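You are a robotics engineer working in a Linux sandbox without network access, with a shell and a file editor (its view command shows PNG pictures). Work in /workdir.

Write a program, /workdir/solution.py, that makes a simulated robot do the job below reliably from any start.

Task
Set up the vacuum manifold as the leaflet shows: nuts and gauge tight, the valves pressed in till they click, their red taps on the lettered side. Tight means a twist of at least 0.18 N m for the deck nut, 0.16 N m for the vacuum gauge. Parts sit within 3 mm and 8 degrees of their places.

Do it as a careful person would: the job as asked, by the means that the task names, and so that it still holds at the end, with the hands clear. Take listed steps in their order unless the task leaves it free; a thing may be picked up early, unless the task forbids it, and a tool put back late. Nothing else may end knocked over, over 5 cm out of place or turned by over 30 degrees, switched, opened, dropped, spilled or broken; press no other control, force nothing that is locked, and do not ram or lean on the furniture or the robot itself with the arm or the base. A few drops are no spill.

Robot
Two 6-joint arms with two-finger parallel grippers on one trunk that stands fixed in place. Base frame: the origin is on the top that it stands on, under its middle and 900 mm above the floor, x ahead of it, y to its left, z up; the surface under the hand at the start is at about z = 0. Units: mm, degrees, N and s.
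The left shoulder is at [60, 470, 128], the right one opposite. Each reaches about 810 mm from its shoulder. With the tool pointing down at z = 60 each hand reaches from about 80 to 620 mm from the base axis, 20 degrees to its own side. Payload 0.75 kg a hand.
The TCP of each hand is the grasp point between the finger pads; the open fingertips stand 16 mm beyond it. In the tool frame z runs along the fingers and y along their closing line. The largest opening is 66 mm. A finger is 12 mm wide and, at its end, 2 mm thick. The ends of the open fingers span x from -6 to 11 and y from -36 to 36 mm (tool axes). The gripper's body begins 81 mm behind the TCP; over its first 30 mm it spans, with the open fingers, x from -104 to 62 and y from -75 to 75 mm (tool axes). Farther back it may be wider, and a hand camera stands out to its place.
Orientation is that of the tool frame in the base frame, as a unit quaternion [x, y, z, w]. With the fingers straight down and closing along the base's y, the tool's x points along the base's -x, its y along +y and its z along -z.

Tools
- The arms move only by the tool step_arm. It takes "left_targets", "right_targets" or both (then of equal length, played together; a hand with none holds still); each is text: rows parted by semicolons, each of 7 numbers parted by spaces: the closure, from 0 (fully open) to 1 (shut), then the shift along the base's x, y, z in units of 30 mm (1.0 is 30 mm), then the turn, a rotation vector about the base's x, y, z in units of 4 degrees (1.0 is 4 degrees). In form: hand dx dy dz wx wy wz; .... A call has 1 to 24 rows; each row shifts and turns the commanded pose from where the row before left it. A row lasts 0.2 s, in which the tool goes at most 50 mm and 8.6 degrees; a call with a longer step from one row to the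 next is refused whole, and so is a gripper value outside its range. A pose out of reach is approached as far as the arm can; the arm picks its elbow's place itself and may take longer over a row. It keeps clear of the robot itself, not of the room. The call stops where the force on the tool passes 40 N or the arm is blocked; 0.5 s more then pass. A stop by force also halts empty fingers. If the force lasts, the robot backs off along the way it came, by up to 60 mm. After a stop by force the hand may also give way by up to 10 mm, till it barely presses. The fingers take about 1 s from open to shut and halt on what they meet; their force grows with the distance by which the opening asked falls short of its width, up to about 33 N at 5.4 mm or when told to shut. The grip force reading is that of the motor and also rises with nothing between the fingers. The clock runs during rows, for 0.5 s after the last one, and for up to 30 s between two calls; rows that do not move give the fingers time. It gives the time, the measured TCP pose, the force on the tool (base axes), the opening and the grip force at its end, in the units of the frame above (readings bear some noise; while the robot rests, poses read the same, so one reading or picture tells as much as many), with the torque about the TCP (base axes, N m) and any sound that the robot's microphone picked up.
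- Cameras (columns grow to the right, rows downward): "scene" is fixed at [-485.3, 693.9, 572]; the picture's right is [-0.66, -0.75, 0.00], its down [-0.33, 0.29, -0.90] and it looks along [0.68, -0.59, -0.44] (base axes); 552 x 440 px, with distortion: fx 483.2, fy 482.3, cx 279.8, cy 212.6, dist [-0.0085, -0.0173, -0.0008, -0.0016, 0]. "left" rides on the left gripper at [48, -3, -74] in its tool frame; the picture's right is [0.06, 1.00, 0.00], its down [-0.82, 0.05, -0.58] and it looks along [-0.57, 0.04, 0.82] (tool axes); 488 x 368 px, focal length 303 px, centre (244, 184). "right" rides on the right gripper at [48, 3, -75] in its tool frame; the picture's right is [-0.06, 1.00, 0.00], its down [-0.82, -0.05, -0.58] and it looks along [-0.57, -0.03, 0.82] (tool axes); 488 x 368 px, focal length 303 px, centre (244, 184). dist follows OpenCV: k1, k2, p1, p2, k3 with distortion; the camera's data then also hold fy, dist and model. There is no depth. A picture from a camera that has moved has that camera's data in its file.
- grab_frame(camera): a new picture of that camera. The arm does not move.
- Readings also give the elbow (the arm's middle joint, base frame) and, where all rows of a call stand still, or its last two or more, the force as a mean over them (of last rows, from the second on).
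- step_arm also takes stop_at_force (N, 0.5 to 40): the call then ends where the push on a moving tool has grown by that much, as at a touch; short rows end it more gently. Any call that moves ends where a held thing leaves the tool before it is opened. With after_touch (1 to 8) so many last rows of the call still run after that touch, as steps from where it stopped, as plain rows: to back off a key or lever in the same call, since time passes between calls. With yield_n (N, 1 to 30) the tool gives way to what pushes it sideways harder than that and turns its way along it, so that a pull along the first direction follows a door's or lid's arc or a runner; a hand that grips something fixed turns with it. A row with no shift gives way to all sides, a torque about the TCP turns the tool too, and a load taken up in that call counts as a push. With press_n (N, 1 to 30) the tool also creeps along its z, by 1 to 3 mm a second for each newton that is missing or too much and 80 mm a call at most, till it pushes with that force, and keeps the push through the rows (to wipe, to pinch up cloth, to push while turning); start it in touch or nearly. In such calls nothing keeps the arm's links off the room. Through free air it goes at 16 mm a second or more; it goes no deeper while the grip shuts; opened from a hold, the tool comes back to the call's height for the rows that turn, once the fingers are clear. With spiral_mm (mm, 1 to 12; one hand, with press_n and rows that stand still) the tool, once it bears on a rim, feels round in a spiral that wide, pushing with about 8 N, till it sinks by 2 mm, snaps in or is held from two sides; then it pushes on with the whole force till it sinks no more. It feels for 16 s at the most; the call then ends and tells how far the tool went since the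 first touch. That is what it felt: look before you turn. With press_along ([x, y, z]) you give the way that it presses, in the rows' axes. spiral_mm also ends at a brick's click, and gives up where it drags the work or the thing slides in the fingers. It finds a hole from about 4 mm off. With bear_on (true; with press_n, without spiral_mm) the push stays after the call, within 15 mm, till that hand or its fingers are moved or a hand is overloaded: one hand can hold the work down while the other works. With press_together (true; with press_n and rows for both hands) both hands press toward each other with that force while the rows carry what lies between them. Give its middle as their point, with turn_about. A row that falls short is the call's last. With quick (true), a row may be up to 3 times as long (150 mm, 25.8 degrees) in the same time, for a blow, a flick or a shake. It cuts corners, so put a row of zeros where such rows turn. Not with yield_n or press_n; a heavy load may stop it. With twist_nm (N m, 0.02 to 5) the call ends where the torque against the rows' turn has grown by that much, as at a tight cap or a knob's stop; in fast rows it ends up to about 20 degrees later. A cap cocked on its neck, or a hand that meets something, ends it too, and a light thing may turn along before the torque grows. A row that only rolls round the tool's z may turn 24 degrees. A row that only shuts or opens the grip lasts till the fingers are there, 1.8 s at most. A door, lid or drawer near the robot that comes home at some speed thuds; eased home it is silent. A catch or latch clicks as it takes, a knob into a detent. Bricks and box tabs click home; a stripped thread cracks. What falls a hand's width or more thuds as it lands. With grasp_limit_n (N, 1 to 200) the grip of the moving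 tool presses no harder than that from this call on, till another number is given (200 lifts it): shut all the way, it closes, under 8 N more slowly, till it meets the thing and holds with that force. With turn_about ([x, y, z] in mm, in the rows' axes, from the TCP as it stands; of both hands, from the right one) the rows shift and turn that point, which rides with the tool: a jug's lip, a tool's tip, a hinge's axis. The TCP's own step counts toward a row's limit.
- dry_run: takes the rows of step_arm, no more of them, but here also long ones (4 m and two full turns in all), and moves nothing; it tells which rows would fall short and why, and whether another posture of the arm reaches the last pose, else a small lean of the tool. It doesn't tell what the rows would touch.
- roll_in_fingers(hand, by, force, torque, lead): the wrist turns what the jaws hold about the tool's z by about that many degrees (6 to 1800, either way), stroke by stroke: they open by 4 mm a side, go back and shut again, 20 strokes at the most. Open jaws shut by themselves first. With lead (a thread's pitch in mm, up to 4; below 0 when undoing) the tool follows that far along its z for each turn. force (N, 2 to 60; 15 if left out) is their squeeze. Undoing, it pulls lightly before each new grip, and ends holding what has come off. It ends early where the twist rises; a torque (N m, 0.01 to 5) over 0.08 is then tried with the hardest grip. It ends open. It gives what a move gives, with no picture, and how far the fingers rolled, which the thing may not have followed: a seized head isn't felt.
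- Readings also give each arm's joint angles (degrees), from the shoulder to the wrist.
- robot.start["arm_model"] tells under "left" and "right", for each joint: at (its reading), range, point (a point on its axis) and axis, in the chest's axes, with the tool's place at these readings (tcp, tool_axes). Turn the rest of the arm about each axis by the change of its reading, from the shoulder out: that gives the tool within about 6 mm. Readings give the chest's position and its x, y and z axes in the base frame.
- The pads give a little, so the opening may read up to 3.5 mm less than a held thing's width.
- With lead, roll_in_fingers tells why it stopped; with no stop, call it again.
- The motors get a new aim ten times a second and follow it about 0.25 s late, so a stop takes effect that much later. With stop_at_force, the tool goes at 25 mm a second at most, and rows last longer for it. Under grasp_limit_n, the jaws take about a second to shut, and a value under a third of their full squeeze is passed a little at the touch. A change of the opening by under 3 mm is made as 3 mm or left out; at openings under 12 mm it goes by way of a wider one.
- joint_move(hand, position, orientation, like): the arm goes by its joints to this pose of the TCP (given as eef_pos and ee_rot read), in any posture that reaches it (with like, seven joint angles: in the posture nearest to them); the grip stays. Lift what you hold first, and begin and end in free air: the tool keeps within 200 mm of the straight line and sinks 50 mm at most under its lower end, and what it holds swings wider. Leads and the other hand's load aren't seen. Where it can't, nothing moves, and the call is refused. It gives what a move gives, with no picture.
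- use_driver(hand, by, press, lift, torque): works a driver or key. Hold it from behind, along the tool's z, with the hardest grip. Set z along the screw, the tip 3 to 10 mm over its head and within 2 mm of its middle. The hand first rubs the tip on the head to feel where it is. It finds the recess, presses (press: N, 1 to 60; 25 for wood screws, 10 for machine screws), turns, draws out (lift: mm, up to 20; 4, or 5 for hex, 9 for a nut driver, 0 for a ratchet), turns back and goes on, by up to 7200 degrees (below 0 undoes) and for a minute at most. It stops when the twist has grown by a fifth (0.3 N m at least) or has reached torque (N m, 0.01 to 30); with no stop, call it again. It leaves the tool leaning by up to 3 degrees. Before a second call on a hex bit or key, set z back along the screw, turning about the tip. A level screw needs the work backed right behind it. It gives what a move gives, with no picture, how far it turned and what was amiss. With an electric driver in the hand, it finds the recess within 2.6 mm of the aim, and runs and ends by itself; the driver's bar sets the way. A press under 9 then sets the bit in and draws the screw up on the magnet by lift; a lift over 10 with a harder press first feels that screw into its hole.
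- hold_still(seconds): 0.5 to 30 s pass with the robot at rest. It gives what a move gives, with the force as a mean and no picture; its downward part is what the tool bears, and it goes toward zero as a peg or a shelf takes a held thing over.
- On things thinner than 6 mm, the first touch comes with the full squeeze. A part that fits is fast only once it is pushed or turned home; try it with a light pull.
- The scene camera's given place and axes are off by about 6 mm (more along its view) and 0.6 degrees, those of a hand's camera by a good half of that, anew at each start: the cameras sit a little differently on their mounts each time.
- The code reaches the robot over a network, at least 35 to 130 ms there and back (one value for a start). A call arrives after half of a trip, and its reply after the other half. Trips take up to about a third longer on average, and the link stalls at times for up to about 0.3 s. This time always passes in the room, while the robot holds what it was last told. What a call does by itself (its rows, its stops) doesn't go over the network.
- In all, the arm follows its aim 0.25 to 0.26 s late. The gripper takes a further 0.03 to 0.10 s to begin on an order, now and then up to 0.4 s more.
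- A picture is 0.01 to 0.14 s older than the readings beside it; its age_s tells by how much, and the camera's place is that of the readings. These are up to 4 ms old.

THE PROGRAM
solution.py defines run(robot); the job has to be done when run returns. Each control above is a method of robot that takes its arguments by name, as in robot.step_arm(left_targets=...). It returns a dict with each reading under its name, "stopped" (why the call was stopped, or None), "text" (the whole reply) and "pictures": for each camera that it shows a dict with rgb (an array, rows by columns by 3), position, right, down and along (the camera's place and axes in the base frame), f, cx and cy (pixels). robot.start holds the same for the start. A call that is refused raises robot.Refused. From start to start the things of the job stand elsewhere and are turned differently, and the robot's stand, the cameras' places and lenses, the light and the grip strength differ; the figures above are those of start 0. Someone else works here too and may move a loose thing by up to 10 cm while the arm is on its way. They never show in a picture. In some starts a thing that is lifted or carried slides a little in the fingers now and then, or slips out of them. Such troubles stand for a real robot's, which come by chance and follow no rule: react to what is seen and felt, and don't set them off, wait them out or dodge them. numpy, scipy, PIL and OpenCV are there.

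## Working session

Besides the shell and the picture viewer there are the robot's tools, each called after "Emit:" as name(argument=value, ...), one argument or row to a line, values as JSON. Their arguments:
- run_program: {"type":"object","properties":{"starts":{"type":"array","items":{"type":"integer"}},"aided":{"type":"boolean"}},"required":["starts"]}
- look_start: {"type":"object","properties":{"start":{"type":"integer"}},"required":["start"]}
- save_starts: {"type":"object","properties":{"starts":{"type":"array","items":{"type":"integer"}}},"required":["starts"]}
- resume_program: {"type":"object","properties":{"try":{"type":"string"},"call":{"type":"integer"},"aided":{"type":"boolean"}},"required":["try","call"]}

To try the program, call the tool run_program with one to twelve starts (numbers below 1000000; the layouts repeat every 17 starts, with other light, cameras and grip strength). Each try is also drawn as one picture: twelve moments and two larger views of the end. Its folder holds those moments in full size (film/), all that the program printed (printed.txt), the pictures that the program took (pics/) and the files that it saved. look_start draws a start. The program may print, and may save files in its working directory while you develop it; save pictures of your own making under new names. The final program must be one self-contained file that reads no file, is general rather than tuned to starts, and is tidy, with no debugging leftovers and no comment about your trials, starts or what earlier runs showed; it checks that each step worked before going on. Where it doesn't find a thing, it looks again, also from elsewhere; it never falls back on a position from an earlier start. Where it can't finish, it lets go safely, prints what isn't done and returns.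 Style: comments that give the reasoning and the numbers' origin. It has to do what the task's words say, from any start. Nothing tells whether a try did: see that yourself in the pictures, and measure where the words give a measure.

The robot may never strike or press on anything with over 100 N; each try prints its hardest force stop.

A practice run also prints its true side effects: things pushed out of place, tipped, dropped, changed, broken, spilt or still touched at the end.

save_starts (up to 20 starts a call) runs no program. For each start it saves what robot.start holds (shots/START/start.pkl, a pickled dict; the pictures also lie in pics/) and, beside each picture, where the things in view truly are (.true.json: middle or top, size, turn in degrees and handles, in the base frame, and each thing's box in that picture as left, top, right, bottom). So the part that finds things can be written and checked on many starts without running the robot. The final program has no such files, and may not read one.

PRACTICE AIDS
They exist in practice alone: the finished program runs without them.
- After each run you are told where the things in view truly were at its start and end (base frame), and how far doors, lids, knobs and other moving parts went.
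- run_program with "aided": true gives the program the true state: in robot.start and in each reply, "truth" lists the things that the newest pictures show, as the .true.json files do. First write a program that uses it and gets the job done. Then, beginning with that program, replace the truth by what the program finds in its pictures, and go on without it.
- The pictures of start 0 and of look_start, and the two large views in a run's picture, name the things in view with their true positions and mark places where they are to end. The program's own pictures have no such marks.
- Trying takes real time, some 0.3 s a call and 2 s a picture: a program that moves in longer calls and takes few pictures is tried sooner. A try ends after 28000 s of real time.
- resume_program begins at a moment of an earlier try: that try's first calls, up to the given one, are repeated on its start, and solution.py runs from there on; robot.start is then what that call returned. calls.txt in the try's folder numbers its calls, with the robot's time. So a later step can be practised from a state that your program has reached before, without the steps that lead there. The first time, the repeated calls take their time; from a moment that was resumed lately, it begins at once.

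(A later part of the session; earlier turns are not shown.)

View /workdir/dev/m.png

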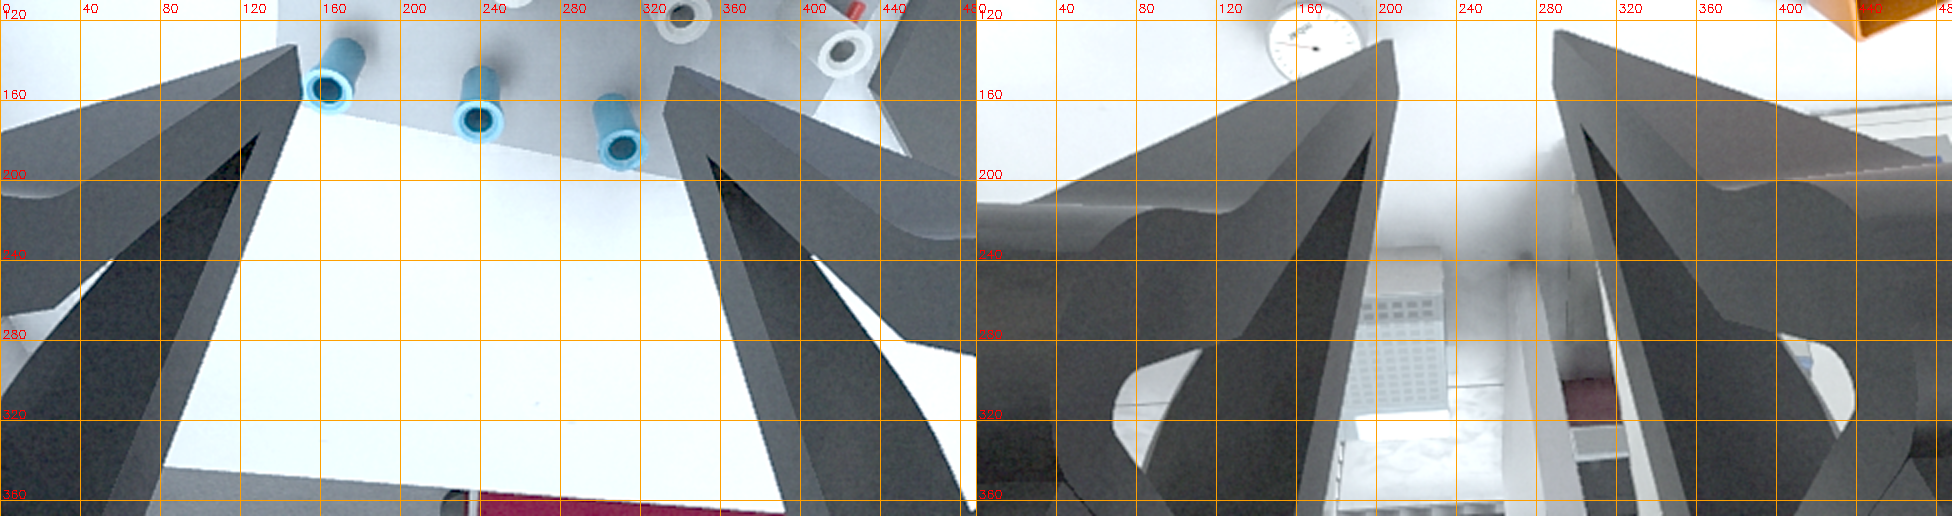

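```bash
cd /workdir && ls && ls dev runs && wc -l dev/*.py && cat dev/lib0.py dev/vis0.py dev/kin0.py
```

```text
dev
pics
runs
shots
solution.py
start0
dev:
__pycache__
ba0.py
ba1.pkl
ba1.py
ba2.pkl
ba2.py
c004.pkl
edge0.py
k1.py
k2.pkl
k2.py
k3.py
k4.py
k5.py
kin0.py
lib0.py
m.png
m0.png
m1.png
m2.png
mont.py
o_003_left.png
o_006_left.png
o_008_left.png
o_010_left.png
o_013_left.png
o_015_left.png
o_017_left.png
o_021_left.png
o_026_left.png
o_029_left.png
o_031_left.png
o_034_left.png
o_036_left.png
o_040_left.png
o_042_left.png
o_046_right.png
o_049_right.png
o_051_right.png
o_053_right.png
ov.py
ov2.py
shapes0.py
vis0.py
zoom.py

runs:
002_start1
003_start0
004_start0
005_start0
006_start1
007_start1
007_start2
   61 dev/ba0.py
   48 dev/ba1.py
   53 dev/ba2.py
   91 dev/edge0.py
   28 dev/k1.py
   27 dev/k2.py
    8 dev/k3.py
   24 dev/k4.py
    6 dev/k5.py
   39 dev/kin0.py
   29 dev/lib0.py
   14 dev/mont.py
   14 dev/ov.py
    6 dev/ov2.py
   64 dev/shapes0.py
   19 dev/vis0.py
   12 dev/zoom.py
  543 total
import numpy as np, time, pickle, os, sys
from scipy.spatial.transform import Rotation as Rot
import cv2
DOWN = Rot.from_quat([0,1,0,0])
def R(yaw=0,pitch=0,roll=0): return Rot.from_euler('z',yaw,degrees=True)*Rot.from_euler('y',pitch,degrees=True)*Rot.from_euler('x',roll,degrees=True)*DOWN
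class Rig:
    def __init__(s,robot):
        s.robot=robot; s.r=robot.start; s.log=[('start',None,None,robot.start)]
        s.cmd={h:(np.array(s.r[h+'_eef_pos']),Rot.from_quat(s.r[h+'_ee_rot'])) for h in('left','right')}
        s.grip={'left':0,'right':0}
    def go(s,hand,pos=None,rot=None,grip=None,n=None,pad=0,quiet=False,**kw):
        p,q=s.cmd[hand]
        pos=p if pos is None else np.array(pos,float); rot=q if rot is None else rot
        if grip is not None: s.grip[hand]=grip
        d=pos-p; w=np.degrees((rot*q.inv()).as_rotvec())
        n=n or int(max(1,np.ceil(np.linalg.norm(d)/25),np.ceil(np.linalg.norm(w)/7)))
        row='%.3f %.5f %.5f %.5f %.5f %.5f %.5f'%(s.grip[hand],*(d/30/n),*(w/4/n))
        rows=[row]*n+['%.3f 0 0 0 0 0 0'%s.grip[hand]]*pad
        for i in range(0,len(rows),24):
            r=s.robot.step_arm(**{hand+'_targets':';'.join(rows[i:i+24])},**kw)
        s.r=r; s.cmd[hand]=(pos,rot)
        s.log.append(('go',hand,(pos,rot.as_quat()),r))
        if not quiet: print(hand,np.round(pos,1),'->',r[hand+'_eef_pos'],np.round(np.degrees((rot*Rot.from_quat(r[hand+'_ee_rot']).inv()).as_rotvec()),1),r[hand+'_wrist_force'],r[hand+'_gripper_width'],r['time'],r['stopped'])
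        return r
    def shot(s,cam):
        r=s.robot.grab_frame(camera=cam)
        s.log.append(('shot',cam,s.r,r))
        return r
    def save(s): pickle.dump(s.log,open('log.pkl','wb'))
import numpy as np, cv2
from scipy.spatial.transform import Rotation as Rot
def pose(R=None,t=(0,0,0)):
    T=np.eye(4); T[:3,3]=t
    if R is not None: T[:3,:3]=R
    return T
def inv(T): return pose(T[:3,:3].T,-T[:3,:3].T@T[:3,3])
def flat(x,y,z=0,yaw=0): return pose(Rot.from_euler('z',yaw,degrees=True).as_matrix(),(x,y,z))
def exp(v): return pose(Rot.from_rotvec(v[3:]).as_matrix(),v[:3])
def log(T): return np.r_[T[:3,3],Rot.from_matrix(T[:3,:3]).as_rotvec()]
def app(T,P): return np.asarray(P,float)@T[:3,:3].T+T[:3,3]
def campose(p):
    R=np.array([p['right'],p['down'],p['along']]).T
    return pose(Rot.from_matrix(R).as_matrix(),p['position'])
def proj(P,f=302.6):
    x=P[...,:2]/P[...,2:]
    if np.ndim(f):
        r=np.minimum((x*x).sum(-1,keepdims=True),1.5); return x*(1+f[1]*r/100+f[5]*r*r/100)*np.array([f[0],f[0]+f[4]])+[243.5+f[2],183.5+f[3]]
    return x*f+[243.5,183.5]
from shapes0 import *
import pickle,json
from scipy.optimize import least_squares
np.set_printoptions(precision=2,suppress=True,linewidth=200)
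JJ=[0,1,3,4,5,6]
class Kin:
    def __init__(s,m):
        s.a=np.array(m['axis'])[JJ];s.a/=np.linalg.norm(s.a,axis=1)[:,None];s.p=np.array(m['point'])[JJ]+[0,0,127.9];s.q0=np.array(m['at'])[JJ]
        s.T0=pose(Rot.from_matrix(np.array(m['tool_axes']).T).as_matrix(),np.array(m['tcp'])+[0,0,127.9])
    def fk(s,q,full=False):
        T=np.eye(4);A=[];P=[]
        for a,p,d in zip(s.a,s.p,np.radians(q-s.q0)):
            A.append(T[:3,:3]@a);P.append(app(T,p));R=Rot.from_rotvec(a*d).as_matrix();T=T@pose(R,p-R@p)
        return (T@s.T0,np.array(A),np.array(P)) if full else T@s.T0
    def ik(s,T,q):
        q=np.array(q,float)
        for _ in range(8):
            F,A,P=s.fk(q,True);J=np.c_[np.cross(A,F[:3,3]-P),A].T
            q+=np.degrees(np.linalg.solve(J,np.r_[T[:3,3]-F[:3,3],Rot.from_matrix(T[:3,:3]@F[:3,:3].T).as_rotvec()]))
        return q
    def grav(s,q):
        F,A,P=s.fk(q,True);g=np.array([0,0,-9.81e-3])
        M=[(.8,(P[1]+P[2])/2,2),(.7,(P[2]+P[4])/2,3),(.4,P[4],4),(.9,app(F,[-5,0,-110]),6)]
        return np.array([sum(m*A[j]@np.cross(c-P[j],g) for m,c,k in M if j<k) for j in range(6)])
def tool(r,h): return pose(Rot.from_quat(r[h+'_ee_rot']).as_matrix(),r[h+'_eef_pos'])
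def fitcam(view,C,items,reaches=(10,6,4,2,2),prior=(10,2)):
    C0=C.copy();Pi=np.diag([1/prior[0]**2]*3+[1/np.radians(prior[1])**2]*3)
    for reach in reaches:
        Ps=[];Ns=[];Cs=[];Ss=[];Ts=[(s,inv(C)@W) for s,W in items]
        for (s,W),(_,T) in zip(items,Ts):
            i,P,uv,n,kind,tg=visible(view,s,T,[o for o in Ts if o[1] is not T])
            if len(i)<3: continue
            off,st=search(view,uv,n,kind,reach);Ps.append(app(W,P));Ns.append(n);Cs.append(off+(uv*n).sum(1)[:,None]);Ss.append(st)
        P,n,c,st=map(np.concatenate,(Ps,Ns,Cs,Ss));k=np.arange(len(P))
        for sc in np.geomspace(reach*.5,max(.5,reach*.15),5):
            Q=app(inv(C),P);uv=proj(Q,view.f);r=c-(uv*n).sum(1)[:,None];w=np.minimum(st/10,1)/(1+(r/sc)**2)**2;j=w.argmax(1);r=r[k,j];w=w[k,j]/sc**2/4
            g=np.c_[n,-(n*Q[:,:2]).sum(1)/Q[:,2]]*302.6/Q[:,2:];J=-np.c_[g,np.cross(Q,g)]
            H=J.T@(J*w[:,None]);C=C@exp(np.linalg.solve(H+Pi,J.T@(w*r)-Pi@log(inv(C0)@C)))
    return C,H,np.mean(np.abs(r)<.7),len(r)
```

```bash
cd /workdir && cat dev/edge0.py dev/shapes0.py
```

```text
from vis0 import *
ANY,LIGHT,DARK,BLUE,WARM,RED,GREEN,NONE=range(8)
TINT=np.array([[1/3,1/3,1/3],[1/3,1/3,1/3],[-1/3,-1/3,-1/3],[-.6,0,.6],[.6,0,-.6],[.6,-.6,0],[-.4,.8,-.4],[0,0,0]],np.float32)
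UP=np.array([0.,0,1])
class Shape:
    def __init__(s): s.rows=[];s.tubes=[];s.boxes=[];s.drums=[];s.tags=[];s.tag='';s._a=None
    def _add(s,P,T,N1,N2,O,rim,fold):
        n=len(P);b=lambda v:np.broadcast_to(v,(n,3))
        s.rows.append(np.c_[P,b(T),b(N1),b(N2),b(O),np.full(n,rim),np.full(n,fold),np.full(n,len(s.tags))]);s.tags.append(s.tag)
    def line(s,a,b,n1,n2,rim=ANY,fold=ANY,step=2.):
        a,b,n1,n2=(np.array(v,float) for v in(a,b,n1,n2));L=np.linalg.norm(b-a);n=max(2,int(L/step+.37))
        t=(np.arange(n)+.5)/n
        s._add(a+t[:,None]*(b-a),(b-a)/L,n1,n2,n1+n2,rim,fold)
    def box(s,lo,hi,rim=ANY,fold=ANY,solid=True,edges='tvb',step=2.):
        lo,hi=np.array(lo,float),np.array(hi,float);E=np.eye(3)
        for ax in range(3):
            i,j=[k for k in range(3) if k!=ax]
            for si in(0,1):
                for sj in(0,1):
                    if ('v' if ax==2 else 'bt'[sj]) not in edges: continue
                    a=lo.copy();a[i]=(lo,hi)[si][i];a[j]=(lo,hi)[sj][j];b=a.copy();b[ax]=hi[ax]
                    s.line(a,b,E[i]*(2*si-1),E[j]*(2*sj-1),rim,fold,step)
        if solid: s.boxes.append((lo,hi))
    def ring(s,c,r,rim=ANY,fold=ANY,face=1,flat=False,n=None):
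        n=n or int(np.clip(5*round(r),16,90));a=np.arange(n)*2*np.pi/n;R=np.c_[np.cos(a),np.sin(a),np.zeros(n)]
        s._add(np.array(c)+r*R,np.cross(UP,R),UP*face,UP*face if flat else R,R if flat else R+UP*face,rim,rim if flat else fold)
    def tube(s,x,y,r,z0,z1,kind=ANY,solid=True):
        s.tubes.append((x,y,r,z0,z1,kind,len(s.tags)));s.tags.append(s.tag)
        if solid: s.drums.append((x,y,r,z0,z1))
    def all(s,eye):
        if s._a is None: s._a=np.vstack(s.rows) if s.rows else np.zeros((0,18))
        A=[s._a]
        for x,y,r,z0,z1,kind,tg in s.tubes:
            d=eye[:2]-(x,y);L=max(np.hypot(*d),r*1.01);a0=np.arctan2(d[1],d[0]);n=max(2,int((z1-z0)/1.2+.37));z=z0+(z1-z0)*(np.arange(n)+.5)/n
            for sg in(-1,1):
                a=a0+sg*np.arccos(r/L);o=np.array([np.cos(a),np.sin(a),0]);row=np.r_[x+r*o[0],y+r*o[1],0,UP,d/L,0,-d/L,0,o,kind,kind,tg]
                B=np.tile(row,(n,1));B[:,2]=z;A.append(B)
        return np.vstack(A)
    def hidden(s,P,eye):
        D=eye-P;D[np.abs(D)<1e-6]=1e-6;h=np.zeros(len(P),bool)
        for lo,hi in s.boxes:
            a,b=(lo+.3-P)/D,(hi-.3-P)/D
            t0,t1=np.minimum(a,b).max(1),np.maximum(a,b).min(1);h|=(t1>np.maximum(t0,0))&(t0<1)
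        for x,y,r,z0,z1 in s.drums:
            q=P[:,:2]-(x,y);A=(D[:,:2]**2).sum(1);B=(q*D[:,:2]).sum(1);disc=B*B-A*((q*q).sum(1)-(r-.3)**2);w=np.sqrt(np.maximum(disc,0))
            a,b=(z0+.3-P[:,2])/D[:,2],(z1-.3-P[:,2])/D[:,2]
            t0,t1=np.maximum((-B-w)/A,np.minimum(a,b)),np.minimum((-B+w)/A,np.maximum(a,b));h|=(disc>0)&(t1>np.maximum(t0,0))&(t0<1)
        return h
class View:
    def __init__(s,rgb,mask=None,f=302.6):
        im=rgb.astype(np.float32);px=im[::4,::4].reshape(-1,3);L=px.mean(1)
        sat=(px.max(1)-px.min(1))/(L+1);g=px[(L>np.percentile(L,50))&(sat<.35)]
        s.im=im*(150/np.median(g,0)).astype(np.float32);s.f=f
        s.soft=cv2.GaussianBlur(s.im,(0,0),.6)
        if mask is None:
            d=(cv2.GaussianBlur(s.im.max(2),(0,0),1)<55).astype(np.uint8);n,lab=cv2.connectedComponents(d)
            ids=[i for i in set(lab[-1])|set(lab[150:,0])|set(lab[150:,-1]) if i and (lab==i).sum()>2000]
            mask=cv2.dilate(np.isin(lab,ids).astype(np.uint8),np.ones((9,9)))>0
        s.mask=mask
def visible(view,shape,T,others=(),gap=2.5):
    eye=inv(T)[:3,3];A=shape.all(eye);P=A[:,:3];V=eye-P;V/=np.linalg.norm(V,axis=1)[:,None]
    f1,f2=(A[:,6:9]*V).sum(1),(A[:,9:12]*V).sum(1)
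    kind=np.where((f1>0)&(f2>0),A[:,16],A[:,15]).astype(int)
    Q=app(T,P);ok=(np.maximum(f1,f2)>.03)&(Q[:,2]>20)&(kind!=NONE);Q[:,2]=np.maximum(Q[:,2],1)
    uv=proj(Q,view.f);ok&=(uv>3).all(1)&(uv<(484,364)).all(1)
    i=np.flatnonzero(ok);i=i[~view.mask[uv[i,1].round().astype(int),uv[i,0].round().astype(int)]]
    i=i[~shape.hidden(P[i],eye)]
    for o,To in others:
        X=inv(To)@T;i=i[~o.hidden(app(X,P[i]),inv(To)[:3,3])]
    t=proj(app(T,P[i]+.05*A[i,3:6]),view.f)-uv[i];o=proj(app(T,P[i]+.05*A[i,12:15]),view.f)-uv[i]
    n=np.c_[t[:,1],-t[:,0]]/np.maximum(np.hypot(*t.T),1e-9)[:,None];n*=np.where((n*o).sum(1)<0,-1,1)[:,None]
    _,k=np.unique(np.c_[np.floor(uv[i]/gap),A[i,17]],axis=0,return_index=True)
    return i[k],P[i[k]],uv[i[k]],n[k],kind[i[k]],A[i[k],17].astype(int)
def search(view,uv,n,kind,reach,least=2.5,K=3):
    d=np.arange(-reach-1,reach+1.01,.5,dtype=np.float32);t=np.c_[-n[:,1],n[:,0]];prof=0
    for a in(-1,0,1):
        p=((uv+a*t)[:,None]+d[None,:,None]*n[:,None]).astype(np.float32)
        prof=prof+cv2.remap(view.soft,p[...,0],p[...,1],cv2.INTER_CUBIC,borderMode=cv2.BORDER_REPLICATE)/3
    v=np.einsum('ndc,nc->nd',prof,TINT[kind]);g=v[:,:-2]-v[:,2:];g=np.where(kind[:,None]==ANY,np.abs(g),g)
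    a,b,c=g[:,:-2],g[:,1:-1],g[:,2:];pk=np.where((b>=a)&(b>c)&(b>least),b,0)
    off=d[2:-2]+.25*(a-c)/np.minimum(a-2*b+c,-1e-6);j=np.argsort(-pk,1)[:,:K]
    st=np.take_along_axis(pk,j,1);st[st<.25*st[:,:1]]=0
    return np.where(st>0,np.take_along_axis(off,j,1),99),st
def draw(view,items,sc=2):
    im=cv2.resize(np.clip(view.im*1.15,0,255).astype(np.uint8)[:,:,::-1],None,fx=sc,fy=sc,interpolation=cv2.INTER_CUBIC)
    for sh,T in items:
        i,P,uv,n,kind,tg=visible(view,sh,T,[o for o in items if o[0] is not sh or o[1] is not T])
        if not len(i): continue
        off,st=search(view,uv,n,kind,2)
        for p,o in zip(uv,np.abs(off).min(1)): cv2.circle(im,tuple(((p+.5)*sc*16-8).astype(int).tolist()),12,(0,255,0) if o<.6 else (0,255,255) if o<2 else (0,0,255),-1,cv2.LINE_AA,4)
    return im[::-1,::-1].copy()
from edge0 import *
D0=dict(pz=10,px=165,py=50,bx=-30,bl=120,bw=29,bz=60,cl=90,cw=24.5,sx=105,sz=84,sr=3,gx=141,gz=62,gb=51,gr=4,hr=11,pipez=33,piper=4,by=40,bbz=33,bbr=3.5,
 dl=120,dw=29,dz=12,port=40,hole=105,ro=8,ri=3,rh=3.3,
 rx=90,ry=45,rz=20,sp=45,sy=22.5,vz=49,vr=7,vm=4.7,vb=3.2,vbz=47,tapy=12,tapx=9,tapz=25,taph=2,tapt=1.2,
 kz=44,kr=7.5,km=5.5,kb=4.4,kbz=42.5,kc=41,kbody=6.5,
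 fx=90,fy=23,fz=18,uz=63,ur=11.5,ui=9.5,ug=58,ugt=62.5,
 tl=88.5,tw=22.5,tz=43,ti=2,bar=6,barz=43,tb=1,
 nr=13,nz=15,nh=3,Gr=22,Gz=35,Gd=20,Gb=14,Gt=33,Gs=8)
def base(d):
    s=Shape();x=d['bx'];z=d['bz']
    s.tag='plate';s.box((-d['px'],-d['py'],0),(d['px'],d['py'],d['pz']),edges='t')
    s.tag='body';s.box((x-d['bl'],-d['bw'],d['pz']),(x+d['bl'],d['bw'],z),solid=False)
    s.tag='cav';l,w=d['cl'],d['cw']
    for sg in(-1,1):
        s.line((x-l,sg*w,z),(x+l,sg*w,z),UP,(0,-sg,0));s.line((x+sg*l,-w,z),(x+sg*l,w,z),UP,(-sg,0,0))
        s.boxes.append((np.array([x-d['bl'],min(sg*w,sg*d['bw']),0]),np.array([x+d['bl'],max(sg*w,sg*d['bw']),z])))
        s.boxes.append((np.array([x+min(sg*l,sg*d['bl']),-d['bw'],0]),np.array([x+max(sg*l,sg*d['bl']),d['bw'],z])))
    for sg in(-1,1):
        s.tag='stud';s.tube(x+sg*d['sx'],0,d['sr'],z,d['sz']);s.tag='studtop';s.ring((x+sg*d['sx'],0,d['sz']),d['sr'],fold=NONE)
        s.tag='studfoot';s.ring((x+sg*d['sx'],0,z),d['sr'],face=-1)
    s.tag='brass';s.tube(d['gx'],0,d['gr'],d['gb'],d['gz'],WARM);s.tag='brasstop';s.ring((d['gx'],0,d['gz']),d['gr'],WARM,NONE);s.tag='brassfoot';s.ring((d['gx'],0,d['gb']),d['gr'],WARM,face=-1)
    s.tag='hex';a=np.radians(np.arange(7)*60+30);c=np.c_[d['gx']+d['hr']*np.cos(a),d['hr']*np.sin(a)];nn=[(np.cos(t),np.sin(t),0) for t in a+np.pi/6]
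    for i in range(6):
        s.line((*c[i],d['gb']),(*c[i+1],d['gb']),UP,nn[i]);s.line((*c[i+1],d['pz']),(*c[i+1],d['gb']),nn[i],nn[i+1])
    s.drums.append((d['gx'],0,d['hr']*.87,0,d['gb']))
    return s
def deck(d):
    s=Shape();s.tag='deck';s.box((-d['dl'],-d['dw'],0),(d['dl'],d['dw'],d['dz']),BLUE,ANY)
    for i in range(4):
        c=((i-1.5)*d['port'],0,d['dz']);s.tag='ring';s.ring(c,d['ro'],WARM,flat=True);s.tag='port';s.ring(c,d['ri'],DARK,flat=True)
    s.tag='hole'
    for sg in(-1,1): s.ring((sg*d['hole'],0,d['dz']),d['rh'],DARK,flat=True)
    return s
def rack(d):
    s=Shape();s.tag='rack';s.box((-d['rx'],-d['ry'],0),(d['rx'],d['ry'],d['rz']),edges='tv')
    for i in range(4):
        x=(i-1.5)*d['sp'];y=-d['sy']
        s.tag='vtop';s.ring((x,y,d['vz']),d['vr'],LIGHT,flat=True);s.tag='vmouth';s.ring((x,y,d['vz']),d['vm'],ANY,flat=True);s.tag='vbore';s.ring((x,y,d['vbz']),d['vb'],DARK,flat=True)
        s.tag='vside';s.tube(x,y,d['vr'],d['rz'],d['vbz'])
        s.tag='tap';s.box((x-d['tapy']-d['tapt'],y-d['tapx'],d['tapz']-d['taph']),(x-d['tapy']+d['tapt'],y+d['tapx'],d['tapz']+d['taph']),RED,NONE,step=1)
        y=d['sy']
        s.tag='ktop';s.ring((x,y,d['kz']),d['kr'],BLUE,ANY);s.tag='kmouth';s.ring((x,y,d['kz']),d['km'],DARK,flat=True);s.tag='kbore';s.ring((x,y,d['kbz']),d['kb'],DARK,flat=True)
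        s.tag='kside';s.tube(x,y,d['kbody'],d['rz'],d['kc'],BLUE);s.drums.append((x,y,d['kr'],d['kc'],d['kbz']));s.tag='kfoot';s.ring((x,y,d['rz']),d['kbody'],BLUE,face=-1)
    return s
def frack(d):
    s=Shape();s.tag='frack';s.box((-d['fx'],-d['fy'],0),(d['fx'],d['fy'],d['fz']),edges='tv')
    for i in range(4):
        x=(i-1.5)*d['sp']
        s.tag='utop';s.ring((x,0,d['uz']),d['ur'],ANY,NONE);s.tag='ugt';s.ring((x,0,d['ugt']),d['ur'],NONE,GREEN);s.tag='uin';s.ring((x,0,d['uz']),d['ui'],ANY,flat=True)
        s.tag='ug';s.ring((x,0,d['ug']),d['ur'],GREEN,face=-1);s.tag='uside';s.tube(x,0,d['ur'],30,d['ug'])
    return s
def trough(d):
    s=Shape();s.tag='trough';s.box((-d['tl'],-d['tw'],d['tb']),(d['tl'],d['tw'],d['tz']),WARM,ANY)
    s.tag='tin';l,w=d['tl']-d['ti'],d['tw']-d['ti'];z=d['tz']
    for sg in(-1,1):
        s.tag='tin';s.line((-l,sg*w,z),(l,sg*w,z),UP,(0,-sg,0));s.line((sg*l,-w,z),(sg*l,w,z),UP,(-sg,0,0))
        s.tag='bar';s.line((sg*d['bar'],-w,d['barz']),(sg*d['bar'],w,d['barz']),UP,(sg,0,0))
    return s
def nut(d):
    s=Shape();s.tag='ntop';s.ring((0,0,d['nz']),d['nr'],DARK,ANY);s.tag='nhole';s.ring((0,0,d['nz']),d['nh'],DARK,flat=True);s.tag='nfoot';s.ring((0,0,0),d['nr'],DARK,face=-1);s.tag='nside';s.tube(0,0,d['nr'],0,d['nz'],DARK);return s
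def gauge(d):
    s=Shape();s.tag='Gdial';s.ring((0,0,d['Gz']),d['Gd'],LIGHT,flat=True);s.tag='Gtop';s.ring((0,0,d['Gt']),d['Gr'],ANY,NONE);s.tag='Gbot';s.ring((0,0,d['Gb']),d['Gr'],face=-1);s.tag='Gside';s.tube(0,0,d['Gr'],d['Gb'],d['Gt'])
    s.tag='Gs';s.tube(0,0,d['Gs'],0,d['Gb'],WARM);s.ring((0,0,0),d['Gs'],WARM,face=-1);return s
MAKE=dict(base=base,deck=deck,rack=rack,frack=frack,trough=trough,nut0=nut,nut1=nut,gauge=gauge)
```

View /workdir/start0/pics/000_scene.png

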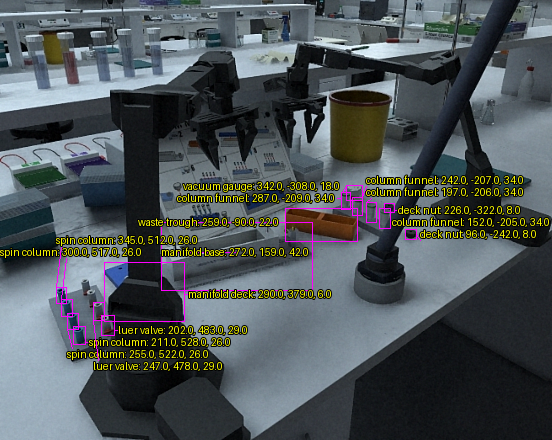

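```bash
cd /workdir && cat dev/mont.py dev/zoom.py; ls runs/004_start0/pics | tr '\n' ' '; echo; cat shots/0/pics/*scene*.true.json | head -c 3000; echo; python -c "
import pickle
d,O,C=pickle.load(open('dev/ba2.pkl','rb'))
print({k:round(float(v),2) for k,v in d.items()})"; cat solution.py
```

```text
import sys,glob,cv2,numpy as np
# usage: mont.py out cols scale files...
out,cols,sc=sys.argv[1],int(sys.argv[2]),float(sys.argv[3])
ims=[]
for f in sys.argv[4:]:
    im=cv2.imread(f)
    if 'scene' not in f and ('left' in f or 'right' in f): im=im[::-1,::-1].copy()
    g=min(2.5,130/max(1,im.mean())) 
    im=np.clip(im*max(1,g),0,255).astype(np.uint8)
    im=cv2.resize(im,(int(488*sc),int(368*sc)),interpolation=cv2.INTER_CUBIC)
    cv2.putText(im,f.split('/')[-1],(4,14),0,0.5,(0,255,255),1)
    ims.append(im)
while len(ims)%cols: ims.append(np.zeros_like(ims[0]))
cv2.imwrite(out,np.vstack([np.hstack(ims[i:i+cols]) for i in range(0,len(ims),cols)]))
import sys,cv2,numpy as np
# zoom.py out file x0 y0 x1 y1 scale ... (raw pixel coords, unflipped), grid ticks
out=sys.argv[1]; a=sys.argv[2:]; ims=[]
for i in range(0,len(a),6):
    im=cv2.imread(a[i]); x0,y0,x1,y1,s=map(int,a[i+1:i+6])
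    c=im[y0:y1,x0:x1].astype(float); c=np.clip(c*250/np.percentile(c,99.5),0,255).astype(np.uint8)
    c=cv2.resize(c,None,fx=s,fy=s,interpolation=cv2.INTER_CUBIC)
    for x in range((x0+19)//20*20,x1,20): cv2.line(c,(int((x-x0+.5)*s),0),(int((x-x0+.5)*s),8),(0,255,255)); cv2.putText(c,str(x),(int((x-x0)*s)-10,20),0,.4,(0,0,255))
    for y in range((y0+19)//20*20,y1,20): cv2.line(c,(0,int((y-y0+.5)*s)),(8,int((y-y0+.5)*s)),(0,255,255)); cv2.putText(c,str(y),(10,int((y-y0)*s)+5),0,.4,(0,0,255))
    ims.append(c)
H=max(i.shape[0] for i in ims)
cv2.imwrite(out,np.hstack([np.pad(i,((0,H-i.shape[0]),(0,0),(0,0))) for i in ims]))
000_left.json 000_left.png 000_right.json 000_right.png 000_scene.json 000_scene.png 003_left.json 003_left.png 006_left.json 006_left.png 008_left.json 008_left.png 010_left.json 010_left.png 013_left.json 013_left.png 015_left.json 015_left.png 017_left.json 017_left.png 021_left.json 021_left.png 024_left.json 024_left.png 026_left.json 026_left.png 029_left.json 029_left.png 031_left.json 031_left.png 034_left.json 034_left.png 036_left.json 036_left.png 040_left.json 040_left.png 042_left.json 042_left.png 046_right.json 046_right.png 049_right.json 049_right.png 051_right.json 051_right.png 053_right.json 053_right.png 056_right.json 056_right.png 058_right.json 058_right.png 060_right.json 060_right.png 063_right.json 063_right.png 067_right.json 067_right.png 069_right.json 069_right.png 071_right.json 071_right.png 073_right.json 073_right.png 074_scene.json 074_scene.png 
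{"time_s": 0.0, "things": [{"name": "manifold base", "centre": [272.0, 159.0, 42.0], "size": [330.0, 100.0, 84.0], "yaw": -104.0, "tilt": 0, "foot_top_z": [0.0, 84.0], "box": [161, 222, 312, 290]}, {"name": "waste trough", "centre": [259.0, -90.0, 22.0], "size": [177.0, 45.0, 43.0], "yaw": 28.0, "tilt": 0, "foot_top_z": [0.0, 43.0], "box": [285, 208, 357, 241]}, {"name": "manifold deck", "centre": [290.0, 379.0, 6.0], "size": [240.0, 58.0, 12.0], "yaw": -1.0, "tilt": 0, "foot_top_z": [0.0, 12.0], "box": [104, 262, 184, 321]}, {"name": "spin column", "centre": [211.0, 528.0, 26.0], "size": [15.0, 15.0, 36.0], "yaw": -97.0, "tilt": 0, "foot_top_z": [8.0, 44.0], "box": [73, 326, 85, 344]}, {"name": "column funnel", "centre": [152.0, -205.0, 34.0], "size": [23.0, 23.0, 58.0], "yaw": -92.0, "tilt": 0, "foot_top_z": [5.0, 63.0], "box": [379, 208, 390, 228]}, {"name": "spin column", "centre": [255.0, 522.0, 26.0], "size": [15.0, 15.0, 36.0], "yaw": -97.0, "tilt": 0, "foot_top_z": [8.0, 44.0], "box": [67, 313, 78, 329]}, {"name": "column funnel", "centre": [197.0, -206.0, 34.0], "size": [23.0, 23.0, 58.0], "yaw": -92.0, "tilt": 0, "foot_top_z": [5.0, 63.0], "box": [366, 202, 376, 222]}, {"name": "spin column", "centre": [300.0, 517.0, 26.0], "size": [15.0, 15.0, 36.0], "yaw": -97.0, "tilt": 0, "foot_top_z": [8.0, 44.0], "box": [61, 299, 72, 316]}, {"name": "column funnel", "centre": [242.0, -207.0, 34.0], "size": [23.0, 23.0, 58.0], "yaw": -92.0, "tilt": 0, "foot_top_z": [5.0, 63.0], "box": [352, 197, 362, 215]}, {"name": "spin column", "centre": [345.0, 512.0, 26.0], "size": [15.0, 15.0, 36.0], "yaw": -97.0, "tilt": 0, "foot_top_z": [8.0, 44.0], "box": [56, 287, 66, 303]}, {"name": "column funnel", "centre": [287.0, -209.0, 34.0], "size": [23.0, 23.0, 58.0], "yaw": -92.0, "tilt":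 0, "foot_top_z": [5.0, 63.0], "box": [341, 192, 350, 209]}, {"name": "deck nut", "centre": [96.0, -242.0, 8.0], "size": [26.0, 26.0, 15.0], "yaw": -82.0, "tilt": 0, "foot_top_z": [0.0, 15.0], "box": [405, 229, 416, 239]}, {"name": "deck nut", "centre": [226.0, -322.0, 8.0], "size": [26.0, 26.0, 15.0], "yaw": -101.0, "tilt": 0, "foot_top_z": [0.0, 15.0], "box": [384, 203, 394, 212]}, {"name": "vacuum gauge", "centre": [342.0, -308.0, 18.0], "size": [44.0, 44.0, 35.0], "yaw": -58.0, "tilt": 0, "foot_top_z": [0.0, 35.0], "box": [346, 185, 362, 200]}, {"name": "luer valve", "centre": [202.0, 483.0, 29.0], "size": [18.0, 20.0, 41.0], "yaw": -97.0, "tilt": 0, "foot_top_z": [8.0, 49.0], "box": [101, 315, 114, 335]}, {"name": "luer valve", "centre": [247.0, 478.0, 29.0], "size": [18.0, 20.0, 41.0], "yaw": -97.0, "tilt": 0, "foot_top_z": [8.0, 49.0], "box": [93, 302, 104, 320]}]}
{'pz': 9.35, 'px': 164.64, 'py': 49.45, 'bx': -29.92, 'bl': 119.89, 'bw': 28.82, 'bz': 59.37, 'cl': 90.19, 'cw': 24.16, 'sx': 105.04, 'sz': 83.27, 'sr': 2.87, 'gx': 142.56, 'gz': 60.73, 'gb': 49.68, 'gr': 3.03, 'hr': 12.05, 'pipez': 33.0, 'piper': 4.0, 'by': 40.0, 'bbz': 33.0, 'bbr': 3.5, 'dl': 119.99, 'dw': 29.07, 'dz': 11.55, 'port': 40.03, 'hole': 105.12, 'ro': 8.57, 'ri': 3.18, 'rh': 3.39, 'rx': 89.83, 'ry': 44.97, 'rz': 18.48, 'sp': 45.0, 'sy': 22.52, 'vz': 49.46, 'vr': 6.84, 'vm': 4.82, 'vb': 3.09, 'vbz': 47.81, 'tapy': 11.32, 'tapx': 8.77, 'tapz': 26.83, 'taph': 1.29, 'tapt': 1.33, 'kz': 44.35, 'kr': 7.52, 'km': 5.82, 'kb': 4.33, 'kbz': 42.88, 'kc': 41.0, 'kbody': 6.5, 'fx': 89.53, 'fy': 22.2, 'fz': 17.9, 'uz': 62.93, 'ur': 11.56, 'ui': 9.65, 'ug': 58.07, 'ugt': 62.51, 'tl': 87.74, 'tw': 22.06, 'tz': 42.78, 'ti': 2.41, 'bar': 5.87, 'barz': 42.61, 'tb': 2.1, 'nr': 12.79, 'nz': 15.03, 'nh': 3.13, 'Gr':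 21.4, 'Gz': 34.95, 'Gd': 19.95, 'Gb': 17.38, 'Gt': 34.12, 'Gs': 7.31}
import sys; sys.path.insert(0,'/workdir/dev')
from lib0 import *
import kin0
from kin0 import Kin,JJ,tool
def run(robot):
    g=Rig(robot);h='left';K=Kin(robot.start['arm_model'][h])
    def rd(r):
        q0=np.array(r[h+'_joint angles'])[JJ]
        def res(q):
            F,A,P=K.fk(q,True);return np.r_[(q-q0)/.03,(F[:3,3]-r[h+'_eef_pos'])/.03]
        return kin0.least_squares(res,q0).x
    g.go('right',[280,-250,220],R(),quiet=True)
    g.go(h,[250,150,150],R(),pad=2,quiet=True)
    qc=K.ik(kin0.pose(R().as_matrix(),[250,150,150]),rd(g.r));qs=qc.copy();last=rd(g.r)
    def path(ds):
        rows=[];p,q=g.cmd[h]
        for d in ds:
            T=K.fk(qs+d);q2=Rot.from_matrix(T[:3,:3])
            rows.append('0 %.5f %.5f %.5f %.5f %.5f %.5f'%(*((T[:3,3]-p)/30),*(np.degrees((q2*q.inv()).as_rotvec())/4)));p,q=T[:3,3],q2
        g.cmd[h]=(p,q);g.r=robot.step_arm(left_targets=';'.join(rows));return rd(g.r)
    rng=np.random.default_rng(0);B=np.array([.9,2.4,1.6,.9,.9,.9])*[1,1,-1,1,1,1]
    for name,prof in dict(fast=[-1,-1,0],mid=[-1,-1,-.5,0],slow=[-1,-1,-.75,-.5,-.25,0],pad=[-1,-1,-.5,0,0,0],neg=[1,1,.5,0,0,0],dith=[1,-1,.8,-.8,.6,-.6,.4,-.4,.2,-.2,0],dith2=[.8,.8,-.6,-.6,.45,.45,-.3,-.3,.15,0]).items():
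        E=[];P=[]
        for i in range(7):
            d=rng.uniform(-.25,.25,6);q=path([d+k*B for k in prof]);E.append(qs+d-q);P.append(K.fk(q)[:3,3]-K.fk(qs+d)[:3,3])
        q2=path([d]);E=np.array(E[1:]);P=np.array(P[1:]);print(name,'lag',E.mean(0).round(2),'sd',E.std(0).round(2),'tip sd',P.std(0).round(2),'creep',(q2-q).round(2))
    T=K.fk(qs)
    for n in(1,2,4,8):
        P=[];E=[]
        for i in range(5):
            d=rng.uniform(-1,1,3);qa=K.ik(kin0.pose(T[:3,:3],T[:3,3]+d+[0,0,18]),qs)-qs;qb=K.ik(kin0.pose(T[:3,:3],T[:3,3]+d),qs)-qs
            q=path([qa,qa]+[qa+(qb-qa)*(k+1)/n for k in range(n)]);P.append(K.fk(q)[:3,3]-T[:3,3]-d);E.append(qs+qb-q)
        print('down',n,np.mean(P,0).round(2),np.std(P,0).round(2),np.mean(E,0).round(2),np.std(E,0).round(2))
```

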